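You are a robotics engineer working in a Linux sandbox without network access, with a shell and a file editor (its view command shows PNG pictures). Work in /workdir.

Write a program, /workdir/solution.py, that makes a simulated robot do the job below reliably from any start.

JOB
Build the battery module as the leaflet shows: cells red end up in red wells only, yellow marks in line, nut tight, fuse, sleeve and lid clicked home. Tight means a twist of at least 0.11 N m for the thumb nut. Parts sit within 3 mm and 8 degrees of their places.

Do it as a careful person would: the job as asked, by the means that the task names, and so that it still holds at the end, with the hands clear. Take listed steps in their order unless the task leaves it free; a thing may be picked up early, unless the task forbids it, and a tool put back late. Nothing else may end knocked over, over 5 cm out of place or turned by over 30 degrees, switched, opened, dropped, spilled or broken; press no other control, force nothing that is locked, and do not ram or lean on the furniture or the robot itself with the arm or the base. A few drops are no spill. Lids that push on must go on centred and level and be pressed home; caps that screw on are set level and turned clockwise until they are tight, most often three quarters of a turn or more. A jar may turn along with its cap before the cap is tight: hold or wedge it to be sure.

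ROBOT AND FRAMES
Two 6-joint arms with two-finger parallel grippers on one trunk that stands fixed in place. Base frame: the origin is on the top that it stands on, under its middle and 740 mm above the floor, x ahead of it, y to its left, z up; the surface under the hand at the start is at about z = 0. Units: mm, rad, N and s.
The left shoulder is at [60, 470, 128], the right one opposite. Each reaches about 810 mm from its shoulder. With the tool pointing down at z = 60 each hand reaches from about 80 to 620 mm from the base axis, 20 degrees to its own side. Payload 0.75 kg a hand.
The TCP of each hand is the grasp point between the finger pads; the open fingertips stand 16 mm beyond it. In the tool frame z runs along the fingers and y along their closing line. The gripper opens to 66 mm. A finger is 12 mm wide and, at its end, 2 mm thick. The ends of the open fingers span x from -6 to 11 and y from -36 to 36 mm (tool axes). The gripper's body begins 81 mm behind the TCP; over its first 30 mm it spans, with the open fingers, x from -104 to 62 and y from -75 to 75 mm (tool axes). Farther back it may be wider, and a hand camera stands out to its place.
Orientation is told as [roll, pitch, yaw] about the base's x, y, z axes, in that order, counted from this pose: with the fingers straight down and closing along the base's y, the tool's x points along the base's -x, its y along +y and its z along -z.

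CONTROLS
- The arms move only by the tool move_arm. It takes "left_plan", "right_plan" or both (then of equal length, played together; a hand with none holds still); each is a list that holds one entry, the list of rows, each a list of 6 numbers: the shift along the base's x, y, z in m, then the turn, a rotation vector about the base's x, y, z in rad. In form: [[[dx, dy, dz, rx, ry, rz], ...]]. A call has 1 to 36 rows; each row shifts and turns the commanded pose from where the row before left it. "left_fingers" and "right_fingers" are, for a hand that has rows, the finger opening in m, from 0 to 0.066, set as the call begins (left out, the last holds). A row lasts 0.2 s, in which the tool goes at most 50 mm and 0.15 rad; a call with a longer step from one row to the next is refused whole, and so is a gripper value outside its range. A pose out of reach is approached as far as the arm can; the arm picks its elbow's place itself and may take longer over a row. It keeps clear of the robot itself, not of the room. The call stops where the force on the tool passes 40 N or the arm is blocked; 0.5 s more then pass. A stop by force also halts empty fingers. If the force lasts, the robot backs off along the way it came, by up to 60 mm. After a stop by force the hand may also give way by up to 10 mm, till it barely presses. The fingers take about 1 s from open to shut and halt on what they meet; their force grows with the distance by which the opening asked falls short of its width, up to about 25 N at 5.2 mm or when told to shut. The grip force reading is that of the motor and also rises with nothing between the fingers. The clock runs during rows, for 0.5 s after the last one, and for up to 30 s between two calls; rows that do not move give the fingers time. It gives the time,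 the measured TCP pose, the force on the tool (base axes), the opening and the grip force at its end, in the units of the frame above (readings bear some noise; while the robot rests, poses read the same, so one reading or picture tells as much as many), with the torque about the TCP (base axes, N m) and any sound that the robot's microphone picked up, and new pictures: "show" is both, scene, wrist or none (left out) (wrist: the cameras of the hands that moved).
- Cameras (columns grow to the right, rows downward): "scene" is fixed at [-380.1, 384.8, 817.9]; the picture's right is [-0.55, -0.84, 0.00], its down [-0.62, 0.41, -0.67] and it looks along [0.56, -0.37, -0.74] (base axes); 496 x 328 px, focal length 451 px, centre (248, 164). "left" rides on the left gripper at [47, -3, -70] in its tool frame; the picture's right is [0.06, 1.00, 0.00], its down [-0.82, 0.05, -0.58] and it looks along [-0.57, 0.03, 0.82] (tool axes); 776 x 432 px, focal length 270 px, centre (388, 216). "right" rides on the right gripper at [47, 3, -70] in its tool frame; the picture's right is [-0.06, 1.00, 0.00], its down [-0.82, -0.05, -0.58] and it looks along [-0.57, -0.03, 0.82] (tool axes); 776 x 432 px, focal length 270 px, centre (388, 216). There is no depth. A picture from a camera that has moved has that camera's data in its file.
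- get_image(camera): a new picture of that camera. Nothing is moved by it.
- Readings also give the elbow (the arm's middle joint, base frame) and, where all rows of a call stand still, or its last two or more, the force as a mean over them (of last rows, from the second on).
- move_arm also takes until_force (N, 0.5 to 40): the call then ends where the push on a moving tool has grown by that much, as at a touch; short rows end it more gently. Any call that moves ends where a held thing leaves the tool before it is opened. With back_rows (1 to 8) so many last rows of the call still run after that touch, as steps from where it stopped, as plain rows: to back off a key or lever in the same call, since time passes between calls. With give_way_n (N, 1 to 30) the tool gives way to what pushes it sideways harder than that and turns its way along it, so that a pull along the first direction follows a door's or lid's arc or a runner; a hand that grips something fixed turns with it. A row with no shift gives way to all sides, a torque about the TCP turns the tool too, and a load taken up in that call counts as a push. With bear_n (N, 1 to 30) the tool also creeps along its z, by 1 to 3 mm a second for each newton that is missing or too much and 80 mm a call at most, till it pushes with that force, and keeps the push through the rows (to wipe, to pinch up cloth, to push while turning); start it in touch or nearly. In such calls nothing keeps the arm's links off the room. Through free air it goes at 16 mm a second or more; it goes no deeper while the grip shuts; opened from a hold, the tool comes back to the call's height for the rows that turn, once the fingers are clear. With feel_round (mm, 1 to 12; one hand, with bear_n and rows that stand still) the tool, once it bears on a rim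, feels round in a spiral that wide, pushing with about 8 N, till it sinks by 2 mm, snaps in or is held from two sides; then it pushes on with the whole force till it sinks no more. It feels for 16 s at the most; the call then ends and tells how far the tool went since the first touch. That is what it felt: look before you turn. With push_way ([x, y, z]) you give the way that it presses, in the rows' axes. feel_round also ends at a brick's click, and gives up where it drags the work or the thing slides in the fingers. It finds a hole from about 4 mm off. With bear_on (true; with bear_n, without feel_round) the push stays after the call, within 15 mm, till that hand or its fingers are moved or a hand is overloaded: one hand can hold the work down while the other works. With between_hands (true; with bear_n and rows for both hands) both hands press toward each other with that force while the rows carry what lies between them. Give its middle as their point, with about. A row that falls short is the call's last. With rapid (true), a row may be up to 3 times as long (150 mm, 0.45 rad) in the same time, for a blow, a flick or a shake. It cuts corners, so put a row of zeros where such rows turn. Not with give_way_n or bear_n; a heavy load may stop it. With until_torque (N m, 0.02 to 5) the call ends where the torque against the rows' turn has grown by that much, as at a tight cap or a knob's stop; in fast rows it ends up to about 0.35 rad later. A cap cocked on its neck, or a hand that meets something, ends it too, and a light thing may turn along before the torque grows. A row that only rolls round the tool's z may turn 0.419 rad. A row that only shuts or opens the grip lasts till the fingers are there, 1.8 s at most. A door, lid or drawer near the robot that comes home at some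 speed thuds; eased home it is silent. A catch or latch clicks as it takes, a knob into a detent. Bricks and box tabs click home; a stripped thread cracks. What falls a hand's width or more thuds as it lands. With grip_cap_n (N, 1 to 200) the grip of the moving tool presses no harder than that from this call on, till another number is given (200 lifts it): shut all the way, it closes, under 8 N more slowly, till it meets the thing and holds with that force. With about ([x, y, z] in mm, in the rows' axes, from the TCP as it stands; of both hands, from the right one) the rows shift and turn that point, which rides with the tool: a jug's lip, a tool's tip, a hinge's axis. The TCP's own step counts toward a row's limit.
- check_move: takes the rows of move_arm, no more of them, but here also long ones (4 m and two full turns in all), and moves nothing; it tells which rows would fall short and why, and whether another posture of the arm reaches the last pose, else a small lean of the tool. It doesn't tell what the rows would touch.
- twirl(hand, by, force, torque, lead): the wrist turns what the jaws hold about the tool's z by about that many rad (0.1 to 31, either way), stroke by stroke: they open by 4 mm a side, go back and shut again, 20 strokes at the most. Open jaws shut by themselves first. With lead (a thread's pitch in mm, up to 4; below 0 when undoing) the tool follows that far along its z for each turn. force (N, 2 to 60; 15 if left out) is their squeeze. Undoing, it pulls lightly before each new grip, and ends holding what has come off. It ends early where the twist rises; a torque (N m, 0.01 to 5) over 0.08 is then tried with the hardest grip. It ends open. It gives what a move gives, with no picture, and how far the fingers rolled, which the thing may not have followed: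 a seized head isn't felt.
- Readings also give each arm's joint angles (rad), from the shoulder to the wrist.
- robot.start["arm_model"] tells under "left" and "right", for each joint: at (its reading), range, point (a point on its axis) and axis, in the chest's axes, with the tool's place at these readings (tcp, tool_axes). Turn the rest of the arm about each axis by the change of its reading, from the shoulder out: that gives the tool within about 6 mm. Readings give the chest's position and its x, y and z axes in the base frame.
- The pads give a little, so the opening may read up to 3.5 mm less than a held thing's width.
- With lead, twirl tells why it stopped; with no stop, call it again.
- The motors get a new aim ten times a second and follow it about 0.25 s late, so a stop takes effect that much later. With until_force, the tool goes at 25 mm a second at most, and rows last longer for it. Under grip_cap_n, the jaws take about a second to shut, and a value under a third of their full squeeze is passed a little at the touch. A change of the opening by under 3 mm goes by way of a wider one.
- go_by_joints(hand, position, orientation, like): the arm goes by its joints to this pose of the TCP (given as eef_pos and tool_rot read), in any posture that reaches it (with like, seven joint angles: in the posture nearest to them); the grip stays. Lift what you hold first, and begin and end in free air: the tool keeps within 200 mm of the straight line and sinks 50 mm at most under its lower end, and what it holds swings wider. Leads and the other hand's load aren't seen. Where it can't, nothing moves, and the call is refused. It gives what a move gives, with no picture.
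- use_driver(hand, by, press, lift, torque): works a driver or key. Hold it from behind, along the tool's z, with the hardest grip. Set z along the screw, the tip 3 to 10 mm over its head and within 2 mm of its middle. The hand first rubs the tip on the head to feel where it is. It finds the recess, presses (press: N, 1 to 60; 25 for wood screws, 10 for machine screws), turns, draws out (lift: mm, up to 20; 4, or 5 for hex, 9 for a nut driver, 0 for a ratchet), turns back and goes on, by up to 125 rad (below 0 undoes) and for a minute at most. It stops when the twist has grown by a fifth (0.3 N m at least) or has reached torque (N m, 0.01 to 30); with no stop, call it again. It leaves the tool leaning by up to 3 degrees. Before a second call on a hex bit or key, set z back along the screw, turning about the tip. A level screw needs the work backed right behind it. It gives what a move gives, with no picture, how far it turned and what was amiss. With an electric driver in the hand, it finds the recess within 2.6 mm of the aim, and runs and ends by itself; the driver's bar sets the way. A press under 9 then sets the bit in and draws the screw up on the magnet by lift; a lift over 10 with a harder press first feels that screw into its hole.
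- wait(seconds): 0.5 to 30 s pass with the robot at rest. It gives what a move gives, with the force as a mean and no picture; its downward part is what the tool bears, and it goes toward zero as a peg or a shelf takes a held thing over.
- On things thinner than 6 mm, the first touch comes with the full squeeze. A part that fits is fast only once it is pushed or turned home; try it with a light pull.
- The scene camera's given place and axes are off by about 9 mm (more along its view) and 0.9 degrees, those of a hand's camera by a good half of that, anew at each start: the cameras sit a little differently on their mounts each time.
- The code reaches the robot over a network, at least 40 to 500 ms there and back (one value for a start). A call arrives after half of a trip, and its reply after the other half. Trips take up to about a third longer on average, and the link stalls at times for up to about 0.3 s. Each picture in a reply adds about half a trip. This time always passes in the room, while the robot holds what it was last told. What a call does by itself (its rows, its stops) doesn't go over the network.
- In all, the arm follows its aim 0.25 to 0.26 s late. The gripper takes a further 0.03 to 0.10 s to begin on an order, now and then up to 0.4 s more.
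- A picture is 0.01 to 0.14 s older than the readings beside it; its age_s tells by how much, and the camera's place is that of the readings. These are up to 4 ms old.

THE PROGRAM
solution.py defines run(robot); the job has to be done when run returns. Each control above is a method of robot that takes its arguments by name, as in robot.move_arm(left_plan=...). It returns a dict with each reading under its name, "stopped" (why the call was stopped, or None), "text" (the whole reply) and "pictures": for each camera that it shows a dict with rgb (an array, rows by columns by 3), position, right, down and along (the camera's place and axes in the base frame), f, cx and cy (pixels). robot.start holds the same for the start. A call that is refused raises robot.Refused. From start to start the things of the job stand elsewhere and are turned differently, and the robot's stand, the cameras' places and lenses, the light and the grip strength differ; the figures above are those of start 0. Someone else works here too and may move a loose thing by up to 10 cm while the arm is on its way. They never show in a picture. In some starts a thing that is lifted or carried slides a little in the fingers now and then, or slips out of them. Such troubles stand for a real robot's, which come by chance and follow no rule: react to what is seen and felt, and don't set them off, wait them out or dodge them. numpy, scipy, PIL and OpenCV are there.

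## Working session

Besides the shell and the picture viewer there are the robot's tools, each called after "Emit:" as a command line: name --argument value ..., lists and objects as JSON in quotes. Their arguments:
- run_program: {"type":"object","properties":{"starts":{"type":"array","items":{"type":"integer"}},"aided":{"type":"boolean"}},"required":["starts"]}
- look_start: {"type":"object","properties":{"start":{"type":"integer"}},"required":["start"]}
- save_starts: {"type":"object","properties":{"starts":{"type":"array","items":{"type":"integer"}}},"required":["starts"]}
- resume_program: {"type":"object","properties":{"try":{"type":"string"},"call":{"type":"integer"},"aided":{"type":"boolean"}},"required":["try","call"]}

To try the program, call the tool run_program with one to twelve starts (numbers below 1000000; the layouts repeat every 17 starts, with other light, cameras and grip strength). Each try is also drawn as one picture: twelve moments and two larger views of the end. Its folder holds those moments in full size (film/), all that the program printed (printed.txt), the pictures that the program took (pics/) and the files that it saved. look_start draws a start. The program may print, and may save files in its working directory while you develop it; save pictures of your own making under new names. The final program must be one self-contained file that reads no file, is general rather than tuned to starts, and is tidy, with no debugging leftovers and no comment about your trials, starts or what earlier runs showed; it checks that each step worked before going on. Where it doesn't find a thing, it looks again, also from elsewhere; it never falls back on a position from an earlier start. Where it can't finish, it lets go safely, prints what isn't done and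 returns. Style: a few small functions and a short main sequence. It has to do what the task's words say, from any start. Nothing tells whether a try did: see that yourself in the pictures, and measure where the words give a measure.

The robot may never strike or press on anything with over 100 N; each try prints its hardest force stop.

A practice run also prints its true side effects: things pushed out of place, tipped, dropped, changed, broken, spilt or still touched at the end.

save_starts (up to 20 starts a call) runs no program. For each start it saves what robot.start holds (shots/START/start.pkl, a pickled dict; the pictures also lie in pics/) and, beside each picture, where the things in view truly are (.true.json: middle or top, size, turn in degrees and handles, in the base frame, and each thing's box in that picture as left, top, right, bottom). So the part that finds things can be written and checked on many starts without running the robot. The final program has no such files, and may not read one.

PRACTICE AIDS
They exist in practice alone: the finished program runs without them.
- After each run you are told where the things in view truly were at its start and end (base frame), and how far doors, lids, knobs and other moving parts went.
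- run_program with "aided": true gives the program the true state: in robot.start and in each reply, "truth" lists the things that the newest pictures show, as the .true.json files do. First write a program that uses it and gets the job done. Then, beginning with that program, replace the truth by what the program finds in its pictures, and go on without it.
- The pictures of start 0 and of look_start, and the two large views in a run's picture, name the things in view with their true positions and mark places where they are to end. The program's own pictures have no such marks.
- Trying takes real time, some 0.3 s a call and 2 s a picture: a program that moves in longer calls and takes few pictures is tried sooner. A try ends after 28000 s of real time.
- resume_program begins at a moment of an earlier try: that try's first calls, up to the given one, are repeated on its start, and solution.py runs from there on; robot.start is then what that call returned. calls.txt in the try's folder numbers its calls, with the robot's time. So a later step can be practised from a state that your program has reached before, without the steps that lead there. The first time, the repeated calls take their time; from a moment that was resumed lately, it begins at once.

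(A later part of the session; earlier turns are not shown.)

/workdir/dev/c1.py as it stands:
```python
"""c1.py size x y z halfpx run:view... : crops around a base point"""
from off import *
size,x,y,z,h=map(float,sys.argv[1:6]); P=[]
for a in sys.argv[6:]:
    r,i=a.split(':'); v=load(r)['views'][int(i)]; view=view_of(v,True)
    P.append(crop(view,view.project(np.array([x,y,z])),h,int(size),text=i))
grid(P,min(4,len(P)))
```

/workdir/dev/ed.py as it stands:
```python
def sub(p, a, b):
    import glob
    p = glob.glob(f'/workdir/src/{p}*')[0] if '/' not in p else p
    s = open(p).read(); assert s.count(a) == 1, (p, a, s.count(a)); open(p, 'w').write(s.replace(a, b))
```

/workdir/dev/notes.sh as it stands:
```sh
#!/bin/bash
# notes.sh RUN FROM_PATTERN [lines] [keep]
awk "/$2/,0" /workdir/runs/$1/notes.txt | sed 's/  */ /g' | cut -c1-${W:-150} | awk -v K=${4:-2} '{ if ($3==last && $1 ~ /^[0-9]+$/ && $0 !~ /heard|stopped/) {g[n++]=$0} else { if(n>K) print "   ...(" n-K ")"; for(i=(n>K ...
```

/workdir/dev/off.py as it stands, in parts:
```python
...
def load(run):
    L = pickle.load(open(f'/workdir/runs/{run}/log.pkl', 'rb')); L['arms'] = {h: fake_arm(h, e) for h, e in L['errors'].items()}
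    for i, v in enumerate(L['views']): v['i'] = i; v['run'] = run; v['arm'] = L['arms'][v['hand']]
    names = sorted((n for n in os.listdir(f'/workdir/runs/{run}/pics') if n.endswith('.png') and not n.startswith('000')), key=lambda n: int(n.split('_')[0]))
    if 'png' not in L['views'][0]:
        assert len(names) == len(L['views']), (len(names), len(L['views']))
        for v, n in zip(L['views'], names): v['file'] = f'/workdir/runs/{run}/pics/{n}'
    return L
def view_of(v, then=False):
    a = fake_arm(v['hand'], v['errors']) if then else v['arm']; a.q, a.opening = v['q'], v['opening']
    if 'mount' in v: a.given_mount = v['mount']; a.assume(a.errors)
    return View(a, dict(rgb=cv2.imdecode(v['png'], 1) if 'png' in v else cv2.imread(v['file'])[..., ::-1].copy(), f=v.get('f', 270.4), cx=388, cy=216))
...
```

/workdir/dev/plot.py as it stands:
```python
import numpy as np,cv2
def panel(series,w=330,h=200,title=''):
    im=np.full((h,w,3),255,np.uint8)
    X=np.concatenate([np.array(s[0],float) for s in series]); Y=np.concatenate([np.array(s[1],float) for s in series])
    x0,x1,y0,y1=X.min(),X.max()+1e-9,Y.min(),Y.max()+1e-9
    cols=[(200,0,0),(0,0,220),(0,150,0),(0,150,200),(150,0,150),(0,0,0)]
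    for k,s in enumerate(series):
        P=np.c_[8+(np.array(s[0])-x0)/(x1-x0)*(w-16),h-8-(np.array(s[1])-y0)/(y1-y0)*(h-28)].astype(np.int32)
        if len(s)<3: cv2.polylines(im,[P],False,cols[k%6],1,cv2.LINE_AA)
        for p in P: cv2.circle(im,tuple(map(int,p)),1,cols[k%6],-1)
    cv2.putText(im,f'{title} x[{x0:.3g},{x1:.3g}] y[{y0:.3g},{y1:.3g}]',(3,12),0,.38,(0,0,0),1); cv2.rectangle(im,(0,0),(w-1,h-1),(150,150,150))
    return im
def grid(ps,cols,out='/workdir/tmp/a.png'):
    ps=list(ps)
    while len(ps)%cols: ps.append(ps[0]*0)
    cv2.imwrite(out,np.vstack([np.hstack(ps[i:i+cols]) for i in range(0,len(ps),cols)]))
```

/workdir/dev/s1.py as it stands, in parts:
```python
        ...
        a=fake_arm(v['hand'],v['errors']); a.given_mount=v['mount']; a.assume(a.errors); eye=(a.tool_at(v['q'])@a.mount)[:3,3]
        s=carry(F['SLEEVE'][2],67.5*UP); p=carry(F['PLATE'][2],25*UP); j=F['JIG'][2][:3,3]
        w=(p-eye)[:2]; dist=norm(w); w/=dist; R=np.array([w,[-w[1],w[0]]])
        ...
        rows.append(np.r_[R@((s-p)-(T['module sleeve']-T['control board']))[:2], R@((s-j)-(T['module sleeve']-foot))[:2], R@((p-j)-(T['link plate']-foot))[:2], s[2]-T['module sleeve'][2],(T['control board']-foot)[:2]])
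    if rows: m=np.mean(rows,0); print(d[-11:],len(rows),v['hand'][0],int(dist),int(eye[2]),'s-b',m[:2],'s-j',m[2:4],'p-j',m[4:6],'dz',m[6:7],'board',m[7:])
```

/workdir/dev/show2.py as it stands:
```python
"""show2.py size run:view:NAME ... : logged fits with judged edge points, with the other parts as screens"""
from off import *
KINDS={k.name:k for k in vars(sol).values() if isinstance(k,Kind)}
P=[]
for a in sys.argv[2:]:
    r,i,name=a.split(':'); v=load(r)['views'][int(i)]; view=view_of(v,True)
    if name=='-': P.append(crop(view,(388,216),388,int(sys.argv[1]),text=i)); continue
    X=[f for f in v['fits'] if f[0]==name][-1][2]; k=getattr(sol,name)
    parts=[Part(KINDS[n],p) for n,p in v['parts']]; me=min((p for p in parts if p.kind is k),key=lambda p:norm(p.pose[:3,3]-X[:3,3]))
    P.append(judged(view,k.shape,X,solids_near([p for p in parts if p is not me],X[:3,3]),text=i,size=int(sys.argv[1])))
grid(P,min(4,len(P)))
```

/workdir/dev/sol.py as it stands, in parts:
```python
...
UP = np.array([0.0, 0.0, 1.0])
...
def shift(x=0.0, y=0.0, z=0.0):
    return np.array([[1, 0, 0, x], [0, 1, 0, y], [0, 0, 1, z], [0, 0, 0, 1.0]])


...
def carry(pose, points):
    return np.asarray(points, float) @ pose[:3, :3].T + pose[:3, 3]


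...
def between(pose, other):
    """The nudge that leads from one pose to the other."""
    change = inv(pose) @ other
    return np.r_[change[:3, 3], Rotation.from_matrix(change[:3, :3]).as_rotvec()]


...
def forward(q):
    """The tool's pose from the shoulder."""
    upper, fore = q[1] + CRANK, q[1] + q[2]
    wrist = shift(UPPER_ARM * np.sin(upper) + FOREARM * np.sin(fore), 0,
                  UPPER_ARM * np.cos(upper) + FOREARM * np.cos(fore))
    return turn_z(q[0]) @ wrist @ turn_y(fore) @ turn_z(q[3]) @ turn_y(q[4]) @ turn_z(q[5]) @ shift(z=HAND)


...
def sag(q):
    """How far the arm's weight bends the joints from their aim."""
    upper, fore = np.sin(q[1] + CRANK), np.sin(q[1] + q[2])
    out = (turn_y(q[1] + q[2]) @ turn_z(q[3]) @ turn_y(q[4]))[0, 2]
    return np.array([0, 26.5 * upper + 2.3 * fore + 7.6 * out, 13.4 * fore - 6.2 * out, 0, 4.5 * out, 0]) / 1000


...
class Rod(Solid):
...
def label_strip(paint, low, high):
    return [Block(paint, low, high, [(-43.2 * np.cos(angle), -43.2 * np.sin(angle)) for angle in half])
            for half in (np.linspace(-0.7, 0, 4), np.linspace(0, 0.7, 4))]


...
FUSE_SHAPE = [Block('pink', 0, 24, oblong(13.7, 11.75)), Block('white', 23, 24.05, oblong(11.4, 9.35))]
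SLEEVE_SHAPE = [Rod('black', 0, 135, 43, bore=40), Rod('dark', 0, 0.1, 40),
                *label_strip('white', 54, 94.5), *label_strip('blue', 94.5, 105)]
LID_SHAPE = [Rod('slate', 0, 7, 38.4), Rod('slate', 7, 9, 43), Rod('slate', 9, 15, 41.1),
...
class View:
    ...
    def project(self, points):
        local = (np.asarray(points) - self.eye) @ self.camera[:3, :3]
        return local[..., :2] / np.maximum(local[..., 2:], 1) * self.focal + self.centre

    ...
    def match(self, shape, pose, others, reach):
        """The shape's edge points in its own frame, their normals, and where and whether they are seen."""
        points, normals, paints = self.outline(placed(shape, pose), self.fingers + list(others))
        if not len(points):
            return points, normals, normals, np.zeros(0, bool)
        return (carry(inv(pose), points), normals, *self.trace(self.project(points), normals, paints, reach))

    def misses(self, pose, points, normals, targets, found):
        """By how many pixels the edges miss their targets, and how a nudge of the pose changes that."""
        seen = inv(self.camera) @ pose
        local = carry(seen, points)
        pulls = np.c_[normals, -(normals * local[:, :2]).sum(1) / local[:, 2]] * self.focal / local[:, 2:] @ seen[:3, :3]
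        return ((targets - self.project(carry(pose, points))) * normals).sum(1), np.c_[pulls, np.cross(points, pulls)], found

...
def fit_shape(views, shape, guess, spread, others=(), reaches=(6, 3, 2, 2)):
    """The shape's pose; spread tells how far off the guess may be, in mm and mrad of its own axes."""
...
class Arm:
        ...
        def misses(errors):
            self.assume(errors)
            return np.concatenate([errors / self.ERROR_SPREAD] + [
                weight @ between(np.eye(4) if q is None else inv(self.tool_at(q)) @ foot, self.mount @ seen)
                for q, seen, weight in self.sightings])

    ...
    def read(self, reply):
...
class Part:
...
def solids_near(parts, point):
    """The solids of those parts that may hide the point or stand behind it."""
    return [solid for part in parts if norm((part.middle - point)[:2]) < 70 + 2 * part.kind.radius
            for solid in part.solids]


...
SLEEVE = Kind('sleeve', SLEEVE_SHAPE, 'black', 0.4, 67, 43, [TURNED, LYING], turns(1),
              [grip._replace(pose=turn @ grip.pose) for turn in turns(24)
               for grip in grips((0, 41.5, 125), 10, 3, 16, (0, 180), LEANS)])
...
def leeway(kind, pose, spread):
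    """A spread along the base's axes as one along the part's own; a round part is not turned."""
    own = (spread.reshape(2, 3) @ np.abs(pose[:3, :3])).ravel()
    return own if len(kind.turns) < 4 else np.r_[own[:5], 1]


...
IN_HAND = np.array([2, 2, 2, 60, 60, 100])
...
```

```bash
cd /workdir/dev; cat > s3.py <<'E'
from off import *
import glob,warnings; warnings.simplefilter('ignore')
np.set_printoptions(precision=2)
out={'high':[],'low':[],'foot':[]}
for d in sorted(glob.glob('/workdir/runs/02[678]_start*')):
    try: L=load(d.split('/')[-1])
    except Exception: continue
    seen=set()
    for v in L['views']:
        F={f[0]:f for f in v['fits']}
        if v['tag']!='13' or 'SLEEVE' not in F or 'JIG' not in F: continue
        X=F['SLEEVE'][2]; J=F['JIG'][2]; k='high' if X[2,3]>150 else 'low' if X[2,3]>100 else 'foot'
        if k=='high' and 'first' not in seen: seen.add('first'); continue
        if k in seen: continue
        seen.add(k); view=view_of(v,True)
        KINDS={k.name:k for k in vars(sol).values() if isinstance(k,Kind)}
        others=solids_near([Part(KINDS[n],p) for n,p in v['parts'] if n!='sleeve'],X[:3,3])
        m=view.match(SLEEVE_SHAPE,X,others,3); miss,_,found=view.misses(X,*m); p=m[0]
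        c=view.project(carry(X,p*[0,0,1])); px=view.project(carry(X,p)); 
        outw=np.sign(((px-c)*m[1]).sum(1)); up=view.project(carry(X,p+UP))-px; upw=np.sign((up*m[1]).sum(1)); vert=np.abs((up*m[1]).sum(1))/norm(up,axis=1)<.3
        r=np.hypot(p[:,0],p[:,1]); side=found&vert&(np.abs(r-43)<.02); lat=((px-c)@[1,0])>0
        w=(X[:3,3]-view.eye)[:2]; w/=norm(w)
        T={t['name']:np.array(t['centre']) for t in v['truth']}
        foot=[np.array(t['centre']) for u in L['views'][:v['i']] for t in u['truth'] if t['name']=='module foot'][-1]*[1,1,0]+[4,0,0]
        e=carry(inv(J)@X,67.5*UP)-(T['module sleeve']-foot)
        out[k].append([(np.median((miss*outw)[side&lat])+np.median((miss*outw)[side&~lat]))/2]+[np.median((miss*upw)[found&~vert&(np.abs(p[:,2]-z)<.15)]) for z in (0,54,94.5,105,135)]+[e[:2]@w,e[2],1000*(inv(J)@X)[:2,2]@w,1000*J[:2,2]@w, *view.project(carry(X,67*UP)), view.project(J[:3,3])[1],view.focal])
for k,o in out.items(): print(k,len(o),'\n',np.nanmean(o,0),'\n',np.nanstd(o,0))
E
python3 s3.py 2>&1 | tail -9; cat ../runs/028_start52/pics/$(ls ../runs/028_start52/pics | grep json | tail -1)
```

```text
high 26 
 [ -0.21  -0.17   0.31   0.13   0.01  -0.02  -3.12   1.46   1.41   0.37 382.52 280.02  81.93 270.4 ] 
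 [ 0.19  0.12  0.26  0.07  0.09  0.11  0.57  0.4  12.13  1.   10.76  6.8   6.    0.  ]
low 27 
 [ -0.12  -0.21   0.24   0.14   0.08  -0.01  -2.51   1.49  -1.28   0.34 383.38 256.22  82.7  270.4 ] 
 [0.15 0.16 0.26 0.17 0.16 0.08 0.71 0.34 8.79 0.9  8.99 9.27 6.59 0.  ]
foot 27 
 [ -0.22  -0.02   0.11   0.05  -0.04  -0.12  -2.     1.4   -2.75   0.37 385.66 192.1   84.18 270.4 ] 
 [ 0.18  0.06  0.2   0.09  0.17  0.24  0.54  0.45 15.6   0.84  6.44  5.41  6.91  0.  ]
{"position": [73.5, 225.2, 196.4], "right": [0.5122, 0.8557, -0.0729], "down": [0.2308, -0.0554, 0.9714], "along": [0.8272, -0.5144, -0.2259], "f": 270.4, "cx": 388.0, "cy": 216.0, "age_s": 0.023}
```

```bash
cd /workdir/dev; python3 - <<'E'
s=open('s3.py').read()
s=s.replace("        m=view.match(SLEEVE","""        T={t['name']:np.array(t['centre']) for t in v['truth']}
        foot=[np.array(t['centre']) for u in L['views'][:v['i']] for t in u['truth'] if t['name']=='module foot'][-1]*[1,1,0]+[4,0,0]
        X=shift(*(carry(J,T['module sleeve']-foot)-carry(X,67.5*UP)))@X
        m=view.match(SLEEVE""")
open('s4.py','w').write(s)
E
python3 s4.py 2>&1 | tail -9; python3 show2.py 440 028_start52:232:SLEEVE 027_start39:141:SLEEVE 027_start39:120:SLEEVE
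```

```text
high 26 
 [  0.25   0.51   1.92   1.89   2.36   1.46   0.    -0.     1.41   0.37 382.92 278.36  81.93 270.4 ] 
 [ 0.16  0.52  0.46  0.82  0.32  0.8   0.    0.   12.12  1.   10.54  6.69  6.    0.  ]
low 27 
 [  0.19   0.38   1.61   2.07   2.1    1.76   0.     0.    -1.28   0.34 383.74 254.82  82.7  270.4 ] 
 [0.21 0.28 0.55 0.41 0.41 0.7  0.   0.   8.79 0.9  8.87 9.21 6.59 0.  ]
foot 27 
 [  0.07   0.02   0.68   1.     1.01   1.11   0.    -0.    -2.75   0.37 385.94 191.32  84.18 270.4 ] 
 [ 0.27  0.27  0.51  0.46  0.47  0.45  0.    0.   15.61  0.84  6.48  5.42  6.91  0.  ]
```

View /workdir/tmp/a.png

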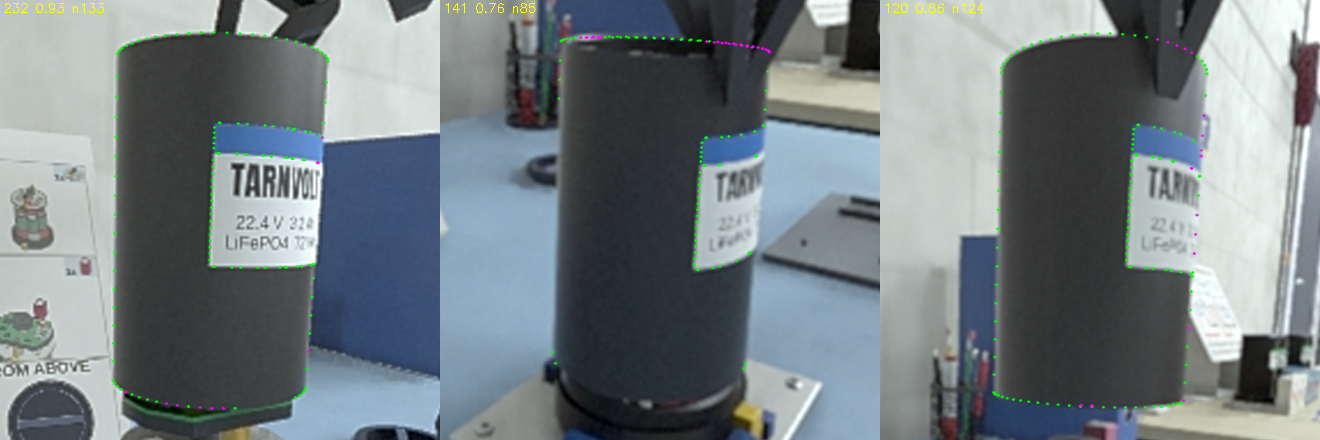

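```bash
cd /workdir/dev; python3 - <<'E'
from ed import sub
sub('25', """SLEEVE_SHAPE = [Rod('black', 0, 135, 43, bore=40), Rod('dark', 0, 0.1, 40),
                *label_strip('white', 54, 94.5), *label_strip('blue', 94.5, 105)]""",
"""SLEEVE_SHAPE = [Rod('black', 0, 136.2, 43.2, bore=40), Rod('dark', 0, 0.1, 40),
                *label_strip('white', 54.8, 95.6), *label_strip('blue', 95.6, 106.1)]""")
sub('25', "(-43.2 * np.cos(angle), -43.2 * np.sin(angle))", "(-43.4 * np.cos(angle), -43.4 * np.sin(angle))")
s=open('s1.py').read()
s=s.replace("        s=carry(F['SLEEVE'][2],67.5*UP)","""        KINDS={k.name:k for k in vars(sol).values() if isinstance(k,Kind)}; X=F['SLEEVE'][2]; view=view_of(v,True)
        others=solids_near([Part(KINDS[n],p) for n,p in v['parts'] if n!='sleeve'],X[:3,3])
        for _ in range(3): X=fit_shape([view],SLEEVE_SHAPE,X,leeway(SLEEVE,X,IN_HAND),others).pose
        s=carry(X,67.5*UP)""").replace("    if rows: m=np.mean(rows,0); print(","        if len(rows)>2: break\n    if rows: A.append(np.mean(rows,0))\n    if 0: print(").replace("import glob","import glob; A=[]")+"print(np.mean(A,0),np.std(A,0),np.abs(A).max(0))\n"
open('s5.py','w').write(s)
E
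python3 s5.py; for r in 55 59; do awk '/== step 13/,0' ../runs/028_start$r/notes.txt | sed 's/  */ /g' | grep -B2 -A2 "heard" | cut -c1-130; grep "^truth" ../runs/028_start$r/notes.txt | tail -2; done
```

```text
[-0.4 -0.1 -0.5 -0.2 -0.2 -0.3  0.3  0.1 -0.1] [0.7 0.6 0.7 0.7 0.8 0.5 0.7 0.9 0.9] [1.9 1.3 2.5 1.4 2.7 1.3 1.8 2.  2. ]
 659 r glide [251.4 8.7 158.4 -0.7 -14.8 82.3] F [ 4.1 14.4 1.2] w 2.5 
 660 r glide [251.2 8.2 156.9 -0.8 -15.1 82.4] F [ 4. 12.4 4. ] w 2.5 
 661 r glide [251. 8.4 156.1 -0.8 -15.5 82.4] F [ 2.6 10.1 4.6] w 2.5 {'heard': 'snap'}
 level -0.1 offset [0 0] miss [-0.9 -0.1] True
 662 r grip [251. 7.5 154.8 -0.8 -15.3 82.4] F [1.9 6.5 3.1] w 9.0 
--
 738 r glide [292.7 -2.2 175.4 -0.7 -15.9 91.2] F [ 5.2 7.4 11.3] w 7.0 
 739 r glide [292.8 -2.1 175.2 -0.9 -16.3 91.2] F [ 3. 6. 12.] w 7.0 
 740 r glide [292.3 -2.6 174.4 -1.1 -16.6 91.2] F [ 3.3 3.1 13.3] w 7.0 {'heard': 'snap'}
 level -0.1 offset [0 0] miss [-0.3 0. ] True
 741 r ease [292.2 -2.6 174.5 -1.1 -16.6 91.2] F [-3.8 -6.5 4.2] w 7.0 
 742 r ease [292. -2.8 174.5 -1. -16.5 91.1] F [-3. -7.5 1. ] w 7.0 
 743 r grip [292.8 -4.1 172.9 -0.9 -16. 91. ] F [-1.5 -5.7 2.4] w 14.8 {'heard': 'pop'}
 744 r let_go [291. -6.2 190.3 -0.2 -14.9 91.6] F [ -7.3 -12.4 -5.1] w 15.0 
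 745 r let_go [290.7 -5.8 216.4 -0.1 -14.9 92.1] F [ -8.1 -11.9 -6.4] w 66.0 
truth [([285.0, 0.0, 93.0], -89.0, 0, [25.0, 160.0])]
truth [([285.0, 0.0, 162.0], -89.0, 0, [154.0, 169.0])]
 660 l glide [ 251.9 32.4 157.8 -1.7 -28.7 -136.1] F [ 0.3 -1.4 3.6] w 3.3 
 661 l glide [ 252.1 32.1 154.9 -1.9 -28.7 -136.1] F [-0.7 -2.8 3.7] w 3.3 
 662 l glide [ 252.5 32.7 152.8 -1.7 -28.9 -136.2] F [ 0.4 -2.1 5.7] w 3.3 {'heard': 'snap'}
 level 1.0 offset [0 0] miss [-0.5 -0.4] True
 663 l ease [ 253.2 32. 152.5 -1.6 -28.9 -136.1] F [-1.5 -1.2 4.5] w 3.3 
--
 740 r glide [280.9 -4.3 174.9 -1.7 -15.7 89. ] F [5.9 8.8 9.2] w 6.8 
 741 r glide [280.9 -4.2 174.7 -1.9 -16.1 89. ] F [ 5.4 7.4 11.5] w 6.8 
 742 r glide [280.6 -4.5 173.8 -2. -16.3 88.9] F [ 5.2 5.2 13.3] w 7.0 {'heard': 'snap, pop'}
 level -0.1 offset [0 0] miss [0.5 0.2] True
 743 r ease [280.6 -4.6 173.8 -2. -16.3 88.9] F [ 0.4 -1.9 7.5] w 7.0 
truth [([284.0, 0.0, 93.0], -91.0, 0, [25.0, 160.0])]
truth [([284.0, 0.0, 162.0], 88.0, 0, [154.0, 169.0])]
```

```bash
cd /workdir/dev; W=140 ./notes.sh 028_start56 '== step 9' 42 1 | grep -v "fit JIG\|\.\.\.("; grep "SURVEY\|PLAN 570\|PLAN 666" ../runs/028_start56/notes.txt | cut -c1-200 | tail -8
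```

```text
== step 9 pillar 489
PLAN 489 2.0 0s right pillar build [ 341. -170. 20. -0. -15. 118.] [ 267. -151. 120. 0. -15. 151.]
 490 r travel [ 343.3 -170.4 62. -0.6 -15. 118.7] F [0.5 0.4 3. ] w 49.6 
 v128 fit PILLAR 0.90 n43 [ 339.8 -168.8 0.3 0.1 -0.1 -1.6] d [-0.1 -1.5 1.2 -2.4 0.1 0. ]
 492 r take_hold [ 343.1 -171.2 41.6 -0.5 -14.7 118.4] F [0.5 1.3 2.6] w 25.7 
 v129 fit PILLAR 0.91 n43 [ 339.7 -168.7 0.6 0. -0.1 -1.6] d [-0. 0.1 0.3 -0.9 0.5 0. ]
 494 r glide [ 341.4 -172.3 33.1 -0.5 -14.8 117.9] F [ 1.5 -0.1 4. ] w 25.7 
 496 r glide [ 341.1 -171.6 21.3 -0.5 -14.8 118. ] F [0.9 1. 4.4] w 25.7 
 497 r grip [ 340.3 -171.7 20.1 -0.4 -14.7 118.1] F [-0.3 -1.8 3.1] w 10.4 
 498 r lift [ 340.6 -170.7 43.3 1.2 -14.5 118.2] F [-0.2 -0.1 -5.8] w 10.4 
 v130 fit PILLAR 0.79 n19 [ 338.9 -168.7 23.8 -1. 1.3 -1.6] d [ 0.2 -1.7 -0.3 -6.4 5.8 0. ]
 500 r travel [ 269.1 -150.4 165.7 -0.7 -14.3 151.2] F [5.7 5.7 0.4] w 10.4 
 v131 fit PILLAR 0.77 n17 [ 267.3 -148.8 146.8 -0.6 -0.1 31. ] d [-0. -0.2 0.1 -7.8 5.7 0. ]
 v131 fit PLATE 0.87 n209 [ 244. -150.6 84.8 0.1 0. 1.8] d [ 0.4 0.2 0.1 0.1 0.4 13.3]
 502 r line_up [ 268.5 -149.4 160.4 -1.4 -14.5 152.1] F [3.7 6.4 3.1] w 10.4 
 v132 fit PILLAR 0.77 n17 [ 266.5 -147.6 141.2 -0.2 -0.5 31.6] d [-0. -0. -0. -2.3 1.6 0. ]
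 v132 fit PLATE 0.87 n193 [ 243.9 -150.5 84.8 0.1 0. 1.8] d [ 0.1 -0. 0.1 -0.1 0.3 -0.3]
 504 r glide [ 267.5 -151.9 155. -1.2 -14.6 152. ] F [6.4 7.5 0.4] w 10.4 
 506 r glide [ 267.9 -150.1 151.6 -1.8 -14.5 152. ] F [4.2 3.9 2.8] w 10.4 
 v133 fit PILLAR 0.70 n14 [ 266.1 -148.4 132.4 -0.2 -0.9 31.5] d [ 0. -0.1 0. -2.2 -0.7 0. ]
 v133 fit PLATE 0.83 n157 [ 244. -150.7 84.7 0. 0. 1.7] d [ 0. -0. 0. -0. 0. -2.]
 508 r glide [ 267.4 -151.5 149.3 -1.7 -14.5 152.3] F [3.7 4.3 2.4] w 10.4 
 517 r glide [ 267.3 -149.4 118.9 -2.9 -14.5 152.3] F [ 2.2 -1.3 16.3] w 10.4 
 level 0.5 offset [0 0] miss [0.3 1. ] True
 518 r ease [ 267.1 -149.5 118.9 -2.9 -14.5 152.3] F [-0.4 -0.8 10.6] w 10.4 
 519 r ease [ 265.8 -150.8 118.8 -2.5 -14.7 152.3] F [-2.6 -2.9 2.4] w 10.4 
 520 r grip [ 265.7 -150.9 118.9 -2.4 -14.7 152.3] F [-1.5 -1.1 -0.1] w 18.4 
 521 r let_go [ 264.9 -152.4 132.7 -0.9 -14.8 152.4] F [ 1.2 0.6 -5.5] w 18.4 
 522 r let_go [ 265.5 -152.3 157.2 -0.9 -14.8 152.1] F [ 0.1 1. -5.3] w 65.6 
 shows -0.08
TROUBLE 523 the pillar does not stay at its place
 524 r travel [ 302.3 -451. 246.8 -0.4 -16.8 0.5] F [4.7 0.7 3.3] w 65.6 
 525 l glance [ 213.9 155.2 246.7 -0.4 6. -130.8] F [-3.2 7.7 -4.9] w 66.0 
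 569 r glance [ 223.6 -217.6 237.2 -0.2 -19.8 57.1] F [1.4 4.3 3.2] w 65.6 
PLAN 570 9.9 2s right pillar RELAY [ 470. -192.   20.   21.  -43.  -41.] [ 417. -111.   18.    0.   45.  135.]
SURVEY v159..181 82 s sle(383,-317,68) boa(449,-425,19/23) lid(500,-442,9) nut(199,-588,15) pil(654,-576,81) fus(382,-129,14)
SURVEY v182..204 99 s sle(383,-317,68) boa(449,-425,19/23) lid(500,-442,9) nut(198,-589,14) pil(254,-93,2/90) fus(381,-129,14)
PLAN 666 0.1 17s right fuse RELAY [ 381. -129.   30.    0.   -0.   32.] [ 100. -166.   28.    0.   -0.   90.]
SURVEY v209..231 85 s sle(383,-317,68) boa(449,-426,19/24) lid(499,-442,10) nut(199,-589,15) pil(244,-93,2/90) fus(100,-164,13)
SURVEY v232..254 72 s sle(384,-316,68) boa(450,-426,19/23) lid(500,-442,9) nut(199,-588,15) pil(647,-580,107/90) fus(100,-164,13)
SURVEY v255..277 60 s sle(384,-317,68) boa(449,-426,20/23) lid(499,-442,10) nut(198,-589,14) pil(654,-587,104/159) fus(99,-165,12)
SURVEY v278..300 91 s sle(383,-317,68) boa(449,-425,20/22) lid(500,-442,9) nut(198,-589,14) pil(295,-91,3/90) fus(101,-164,13)
```

```bash
cd /workdir/dev; for d in ../runs/02[5678]_start*; do echo -n "${d##*/} "; awk '/^== step/{st=$3} /heard/{h=$0; sub(/.*heard/,"",h); gsub(/[^a-z ,]/,"",h); printf "[%s %s%s]", st, $3, substr(h,1,14)} /^truth/{t=$0} END{sub(/.*0, \[/,"",t); print t}' $d/notes.txt; done | cut -c1-150; grep -h -i "pop" ../runs/028_start55/calls.txt | head -3; python3 show2.py 330 028_start56:133:PILLAR; cp ../tmp/a.png ../tmp/b.png; python3 c1.py 330 266 -150 107 70 028_start56:{134,152,154,156}
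```

```text
025_start18 [12 glide snap][13 glide snap][14 glide snap]153.0, 168.0])]
025_start19 [12 glide snap][13 glide snap][14 glide snap, pop]153.0, 168.0])]
025_start20 [12 glide snap][13 glide snap][14 glide snap]153.0, 168.0])]
025_start22 [12 glide snap][13 glide snap][14 glide snap]153.0, 168.0])]
025_start23 25.0, 95.0])]
025_start24 [12 glide snap][13 glide snap][14 glide snap, pop]153.0, 168.0])]
025_start27 [12 glide snap]truth [([274.0, -40.0, 135.0], -95.0, 1, [122.0, 147.0])]
025_start28 [12 glide snap][13 glide snap][14 glide snap][14 ease pop]153.0, 168.0])]
025_start29 25.0, 95.0])]
025_start30 [12 glide snap][13 glide snap]25.0, 160.0])]
025_start31 115.0, 130.0])]
025_start32 truth [([282.0, 105.0, 123.0], -89.0, 1, [115.0, 131.0])]
026_start23 
026_start27 [12 glide snap][13 glide snap][14 glide snap][14 grip pop]154.0, 169.0])]
026_start29 
026_start30 [12 glide snap][13 glide snap][14 glide snap]153.0, 168.0])]
026_start31 
026_start32 
026_start35 
026_start36 
026_start38 
026_start42 [12 glide snap][13 glide snap][14 glide snap]153.0, 168.0])]
026_start43 99.0, 115.0])]
026_start50 [12 glide snap][13 glide snap][14 glide snap]153.0, 168.0])]
027_start23 [12 glide snap][13 glide snap][14 glide snap]153.0, 168.0])]
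027_start29 [12 glide snap][13 glide snap][14 glide snap]153.0, 168.0])]
027_start31 [12 glide snap][13 glide snap][14 glide snap]153.0, 168.0])]
027_start32 [12 glide snap][13 glide snap][14 glide snap, pop]154.0, 169.0])]
027_start34 [12 glide snap][13 glide snap][14 glide snap]153.0, 168.0])]
027_start35 [12 glide snap][13 glide snap][14 glide snap, pop]153.0, 168.0])]
027_start36 [12 glide snap][13 glide snap][14 glide snap][14 grip pop]153.0, 168.0])]
027_start37 [12 glide snap][13 glide snap][14 glide snap]153.0, 168.0])]
027_start38 [12 glide snap][13 glide snap][14 glide snap, pop]153.0, 168.0])]
027_start39 [12 glide snap][13 glide snap][14 glide snap]153.0, 168.0])]
027_start41 [12 glide snap][13 glide snap][14 glide snap, pop]153.0, 168.0])]
027_start45 [12 glide snap][13 glide snap][14 glide snap]153.0, 168.0])]
028_start52 [12 glide snap][13 glide snap][14 glide snap]153.0, 168.0])]
028_start53 [12 glide snap][13 glide snap][14 glide snap]153.0, 168.0])]
028_start54 [12 glide snap][13 glide snap][14 glide snap]153.0, 168.0])]
028_start55 [12 glide snap][13 glide snap][14 glide snap][14 grip pop]154.0, 169.0])]
028_start56 99.0, 115.0])]
028_start57 [12 glide snap][13 glide snap][14 glide pop][14 glide snap]154.0, 169.0])]
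028_start58 [12 glide snap][13 glide snap][14 glide snap]153.0, 168.0])]
028_start59 [12 glide snap][13 glide snap][14 glide snap, pop]154.0, 169.0])]
028_start60 [12 glide snap][13 glide snap][14 glide snap]153.0, 168.0])]
028_start61 [12 glide snap][13 glide snap][14 glide snap, pop]153.0, 168.0])]
028_start62 [12 glide snap][13 glide snap][14 glide snap]153.0, 168.0])]
028_start63 [12 glide snap][13 glide snap][14 glide snap]153.0, 168.0])]
```

View /workdir/tmp/a.png

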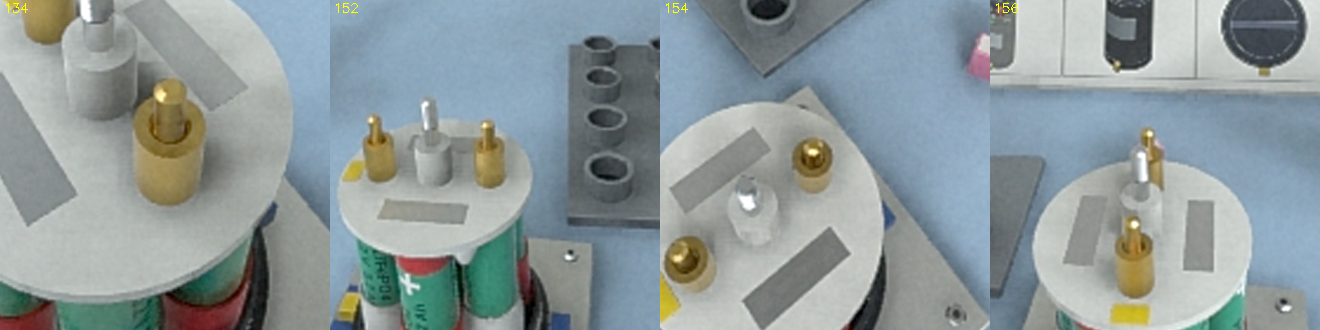

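```bash
cd /workdir; sed -n '741,748p' runs/028_start55/calls.txt | cut -c1-200; cat > solution.py <<'E'
import numpy as np
def run(robot):
    def tr(r): print('   ',[(t['name'].split()[-1],t['centre'],t['tilt'],t['foot_top_z']) for t in r['truth'] if t['name'].startswith('module')], len(r['truth']), [t['name'] for t in r['truth'] if 'nut' in t['name']])
    tr(robot.get_image(camera='scene'))
    r=robot.move_arm(right_plan=[[[0,0.003,-0.015,0,0,0]]*2])
    for k in range(16):
        r=robot.move_arm(right_plan=[[[0,0,-0.003,0,0,0],[0]*6]])
        print(k,r['right_eef_pos'],r['right_wrist_force'],r.get('heard'))
        if r.get('heard'): print(r['text'][-200:]); break
    r=robot.move_arm(right_plan=[[[0,0,0.015,0,0,0]]*6]); print(r.get('heard'))
    tr(robot.get_image(camera='scene'))
E
```

```text
741 1167.7 s move_arm
742 1168.7 s move_arm
743 1169.9 s move_arm
744 1171.5 s move_arm
745 1172.6 s move_arm
746 1172.7 s get_image
747 1177.2 s move_arm
```

Emit:
resume_program --try "028_start55" --call 745 --aided true

```text
start 55: the program ran to its end; ended at 1191 s after 20 calls; force stops 0; side effects: none; picture: runs/029_start55/film.png
truly, at the start (base frame, mm): battery cell middle [114.0, 324.0, 35.0], turned 66.0 degrees; battery cell middle [345.0, 283.0, 43.0], turned -110.0 degrees; battery cell middle [411.0, 312.0, 43.0], turned -110.0 degrees; battery cell middle [328.0, 236.0, 43.0], turned -110.0 degrees; battery cell middle [377.0, 218.0, 43.0], turned -110.0 degrees; battery cell middle [178.0, 83.0, 35.0], turned 96.0 degrees; battery cell middle [394.0, 265.0, 43.0], turned -110.0 degrees; link plate middle [248.0, -146.0, 25.0], turned -2.0 degrees; contact pillar middle [368.0, -396.0, 8.0], turned 122.0 degrees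; control board middle [486.0, -256.0, 23.0], turned -48.0 degrees; thumb nut middle [163.0, 12.0, 10.0], turned -96.0 degrees; module sleeve middle [407.0, -108.0, 68.0], turned -7.0 degrees; module lid middle [494.0, -255.0, 8.0], turned -146.0 degrees; module foot middle [281.0, 0.0, 31.0], turned -90.0 degrees; cell board middle [361.0, 250.0, 11.0], turned -110.0 degrees; parts board middle [260.0, -295.0, 8.0], turned -90.0 degrees
truly, at the end (base frame, mm): battery cell middle [306.0, 13.0, 60.0], turned 150.0 degrees; battery cell middle [307.0, -11.0, 60.0], turned 125.0 degrees; battery cell middle [264.0, 12.0, 60.0], turned -117.0 degrees; battery cell middle [285.0, 25.0, 60.0], turned -134.0 degrees; battery cell middle [265.0, -12.0, 60.0], turned -127.0 degrees; module sleeve middle [286.0, 1.0, 94.0], turned -88.0 degrees; module lid middle [286.0, 1.0, 162.0], turned -89.0 degrees; module foot middle [281.0, 0.0, 31.0], turned -89.0 degrees; cell board middle [358.0, 252.0, 11.0], turned -109.0 degrees; parts board middle [260.0, -295.0, 8.0], turned -90.0 degrees; leaflet middle [613.0, 155.0, 133.0], turned -95.0 degrees
    [('sleeve', [285.0, 0.0, 94.0], 0, [26.0, 161.0]), ('lid', [285.0, 0.0, 162.0], 0, [154.0, 169.0]), ('foot', [281.0, 0.0, 31.0], 0, [8.0, 53.0])] 13 []
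0 [293.2, -7.3, 185.5] [1.0, 1.0, 4.4] None
1 [293.3, -7.5, 182.2] [-0.2, 0.5, 3.9] None
2 [294.5, -6.3, 180.6] [4.1, 5.4, 8.4] None
3 [294.9, -6.1, 180.4] [4.4, 5.9, 9.8] None
4 [295.2, -6.2, 180.3] [5.0, 7.5, 12.7] None
5 [295.6, -6.1, 180.1] [3.3, 4.4, 16.0] None
6 [295.6, -5.7, 179.8] [4.2, 5.9, 14.0] None
7 [295.7, -5.6, 179.7] [3.3, 2.5, 13.0] None
8 [295.8, -5.2, 179.6] [3.3, 4.0, 18.9] None
9 [296.1, -4.8, 179.3] [2.1, 2.6, 22.9] None
10 [296.4, -4.4, 179.3] [2.2, 1.9, 22.1] None
11 [296.5, -4.0, 179.4] [3.5, 3.9, 23.2] None
12 [296.8, -3.6, 179.3] [2.9, 3.3, 25.6] None
13 [297.1, -3.1, 179.1] [3.2, 3.2, 28.8] None
14 [297.2, -2.7, 179.0] [3.4, 3.7, 30.3] None
15 [297.3, -2.4, 179.2] [3.0, 2.5, 33.0] None
None
    [('sleeve', [286.0, 1.0, 94.0], 0, [26.0, 161.0]), ('lid', [286.0, 1.0, 162.0], 0, [154.0, 169.0]), ('foot', [281.0, 0.0, 31.0], 0, [8.0, 53.0])] 13 []
```

```bash
cd /workdir; cat > solution.py <<'E'
import numpy as np
def run(robot):
    def tr(): r=robot.get_image(camera='scene'); print('   ',[(t['name'].split()[-1],t['centre'],t['tilt'],t['foot_top_z']) for t in r['truth'] if t['name'].startswith('module')])
    def mv(dz,n,**k):
        for i in range(n):
            r=robot.move_arm(right_plan=[[[0,0,dz/1000,0,0,0],[0]*6]],**k)
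            print(r['right_eef_pos'],r['right_wrist_force'],r['right_gripper_width'],r.get('heard'))
    robot.move_arm(right_plan=[[[0,0.003,-0.02,0,0,0]]*2],right_fingers=0.02)
    mv(0,1,right_fingers=0.0); mv(5,6); tr(); mv(-5,9); tr(); mv(5,12); tr()
E
```

```text
(no output)
```

Emit:
resume_program --try "028_start55" --call 745 --aided true

```text
start 55: the program ran to its end; ended at 1202 s after 32 calls; force stops 0; side effects: mod lid is still touched; picture: runs/030_start55/film.png
truly, at the start (base frame, mm): battery cell middle [114.0, 324.0, 35.0], turned 66.0 degrees; battery cell middle [345.0, 283.0, 43.0], turned -110.0 degrees; battery cell middle [411.0, 312.0, 43.0], turned -110.0 degrees; battery cell middle [328.0, 236.0, 43.0], turned -110.0 degrees; battery cell middle [377.0, 218.0, 43.0], turned -110.0 degrees; battery cell middle [178.0, 83.0, 35.0], turned 96.0 degrees; battery cell middle [394.0, 265.0, 43.0], turned -110.0 degrees; link plate middle [248.0, -146.0, 25.0], turned -2.0 degrees; contact pillar middle [368.0, -396.0, 8.0], turned 122.0 degrees; control board middle [486.0, -256.0, 23.0], turned -48.0 degrees; thumb nut middle [163.0, 12.0, 10.0], turned -96.0 degrees; module sleeve middle [407.0, -108.0, 68.0], turned -7.0 degrees; module lid middle [494.0, -255.0, 8.0], turned -146.0 degrees; module foot middle [281.0, 0.0, 31.0], turned -90.0 degrees; cell board middle [361.0, 250.0, 11.0], turned -110.0 degrees; parts board middle [260.0, -295.0, 8.0], turned -90.0 degrees
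truly, at the end (base frame, mm): module sleeve middle [285.0, -2.0, 132.0], turned -88.0 degrees; module lid middle [285.0, -2.0, 200.0], turned -89.0 degrees; module foot middle [281.0, 0.0, 31.0], turned -90.0 degrees; cell board middle [358.0, 252.0, 11.0], turned -109.0 degrees; parts board middle [260.0, -295.0, 8.0], turned -90.0 degrees; leaflet middle [613.0, 155.0, 133.0], turned -95.0 degrees
[292.8, -8.1, 177.9] [-0.7, -2.4, 2.8] 7.0 None
[291.3, -8.7, 178.1] [-4.1, -9.5, -3.1] 7.0 None
[291.0, -9.4, 180.8] [-6.6, -12.8, -6.4] 7.0 None
[290.8, -9.7, 185.4] [-7.6, -13.5, -7.1] 7.0 None
[290.9, -9.5, 189.8] [-4.2, -8.8, -5.1] 7.0 None
[291.1, -9.5, 196.0] [-6.3, -13.5, -7.0] 7.0 None
[290.7, -9.6, 199.7] [-6.6, -12.9, -6.8] 7.0 None
    [('sleeve', [286.0, -2.0, 116.0], 0, [48.0, 184.0]), ('lid', [286.0, -2.0, 184.0], 0, [176.0, 192.0]), ('foot', [281.0, 0.0, 31.0], 0, [8.0, 53.0])]
[292.0, -7.7, 199.5] [1.3, 3.4, 2.7] 7.0 None
[292.3, -7.1, 194.8] [2.4, 3.7, 3.2] 7.0 None
[292.2, -7.4, 188.0] [2.8, 4.4, 3.8] 7.0 None
[292.7, -6.7, 185.2] [3.9, 7.1, 6.9] 7.0 None
[293.7, -4.4, 184.1] [6.1, 11.5, 9.9] 7.0 None
[294.0, -3.9, 183.7] [5.4, 10.1, 10.9] 7.0 None
[294.2, -3.2, 182.9] [5.3, 9.6, 13.8] 7.0 None
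[294.2, -2.7, 182.5] [5.2, 9.0, 16.1] 7.0 None
[292.7, -4.5, 177.2] [2.2, 3.5, 15.3] 7.0 None
    [('sleeve', [287.0, 1.0, 94.0], 2, [24.0, 164.0]), ('lid', [288.0, 3.0, 162.0], 2, [152.0, 172.0]), ('foot', [281.0, 0.0, 30.0], 0, [8.0, 53.0])]
[291.5, -6.3, 176.4] [-4.1, -7.9, 5.8] 7.0 None
[290.6, -7.9, 175.6] [-4.7, -9.4, 1.0] 7.0 None
[290.5, -8.0, 175.6] [-6.6, -11.0, -2.3] 7.0 None
[290.3, -8.5, 175.9] [-6.2, -11.8, -5.8] 7.0 None
[290.0, -9.3, 179.2] [-5.0, -10.6, -5.7] 7.0 None
[290.1, -9.5, 185.6] [-6.9, -13.2, -6.9] 7.0 None
[290.2, -9.5, 190.7] [-6.8, -11.6, -7.4] 7.0 None
[290.2, -9.5, 195.1] [-6.1, -12.8, -6.8] 7.0 None
[290.3, -9.4, 200.6] [-7.2, -13.7, -7.0] 7.0 None
[290.3, -8.6, 206.5] [-7.5, -13.7, -6.6] 7.0 None
[290.6, -8.4, 210.6] [-4.5, -8.5, -6.3] 7.0 None
[290.5, -8.9, 215.4] [-7.7, -13.3, -8.1] 7.0 None
    [('sleeve', [285.0, -2.0, 132.0], 0, [64.0, 200.0]), ('lid', [285.0, -2.0, 200.0], 0, [192.0, 208.0]), ('foot', [281.0, 0.0, 31.0], 0, [8.0, 53.0])]
```

```bash
cd /workdir/dev; cat > k1.py <<'E'
from off import *
import glob
np.set_printoptions(precision=2)
def jac(q):
    T=forward(q); J=[]
    for e in np.eye(6)*1e-5:
        b=between(T,forward(q+e))/1e-5; J.append(np.r_[T[:3,:3]@b[:3]/1000,T[:3,:3]@b[3:]])
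    return np.array(J)
if __name__=='__main__':
  for d in sorted(glob.glob('/workdir/runs/028_start*'))[:4]:
    L=pickle.load(open(d+'/log.pkl','rb')); D=[];Tq=[];T0=[];Ms=[]
    for call,h,c,aim,q,slack,F,M,st in L['moves']:
        if st or c in('roll','glance'): continue
        J=jac(q); D.append(q-aim-sag(q)); Tq.append(J@np.r_[F,M]); T0.append(J[:,:3]@F); Ms.append(M)
    D=np.array(D);Tq=np.array(Tq);T0=np.array(T0); ok=np.abs(D).max(1)<.1
    print(d[-7:],'M sd',np.std(Ms,0))
    for j in range(6):
        a,b=np.polyfit(D[ok,j],Tq[ok,j],1); print('  ',j,'K',round(a,1),'off',round(b,2),'corr',round(np.corrcoef(D[ok,j],Tq[ok,j])[0,1],2),round(np.corrcoef(D[ok,j],T0[ok,j])[0,1],2),'sd',round(Tq[ok,j].std(),2),round(1000*D[ok,j].std(),1))
E
python3 k1.py
```

```text
start52 M sd [0.13 0.09 0.08]
   0 K 40.7 off 0.05 corr 0.54 0.58 sd 0.46 6.1
   1 K 72.6 off -0.65 corr 0.42 0.41 sd 1.69 9.8
   2 K 130.5 off -0.98 corr 0.59 0.59 sd 2.21 9.9
   3 K 4.2 off -0.03 corr 0.07 0.02 sd 0.22 3.9
   4 K 8.4 off -0.57 corr 0.04 0.01 sd 1.48 6.6
   5 K 11.2 off -0.03 corr 0.74 -0.03 sd 0.09 6.3
start53 M sd [0.16 0.08 0.08]
   0 K 45.5 off 0.01 corr 0.58 0.61 sd 0.42 5.4
   1 K 95.6 off -0.41 corr 0.57 0.56 sd 1.68 10.1
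   2 K 127.4 off -0.84 corr 0.57 0.57 sd 1.96 8.8
   3 K -4.3 off 0.0 corr -0.1 -0.14 sd 0.22 5.2
   4 K -32.0 off -0.4 corr -0.16 -0.18 sd 1.23 6.0
   5 K 5.1 off 0.01 corr 0.48 0.0 sd 0.08 7.3
start54 M sd [0.13 0.06 0.09]
   0 K 25.6 off 0.03 corr 0.45 0.52 sd 0.32 5.7
   1 K 57.8 off -0.63 corr 0.39 0.37 sd 1.56 10.6
   2 K 60.7 off -1.65 corr 0.34 0.34 sd 2.16 12.0
   3 K 0.7 off -0.0 corr 0.02 0.01 sd 0.19 4.5
   4 K 0.3 off -0.88 corr 0.0 -0.01 sd 1.53 9.5
   5 K 8.7 off 0.01 corr 0.65 0.08 sd 0.09 6.7
start55 M sd [0.12 0.07 0.07]
   0 K 41.8 off 0.03 corr 0.52 0.57 sd 0.43 5.4
   1 K 50.2 off -0.84 corr 0.35 0.33 sd 1.7 11.7
   2 K 84.5 off -2.08 corr 0.46 0.46 sd 2.31 12.4
   3 K -0.9 off -0.02 corr -0.02 -0.09 sd 0.19 4.1
   4 K -37.5 off -1.18 corr -0.21 -0.22 sd 1.67 9.3
   5 K 5.8 off -0.02 corr 0.47 0.05 sd 0.08 6.2
```

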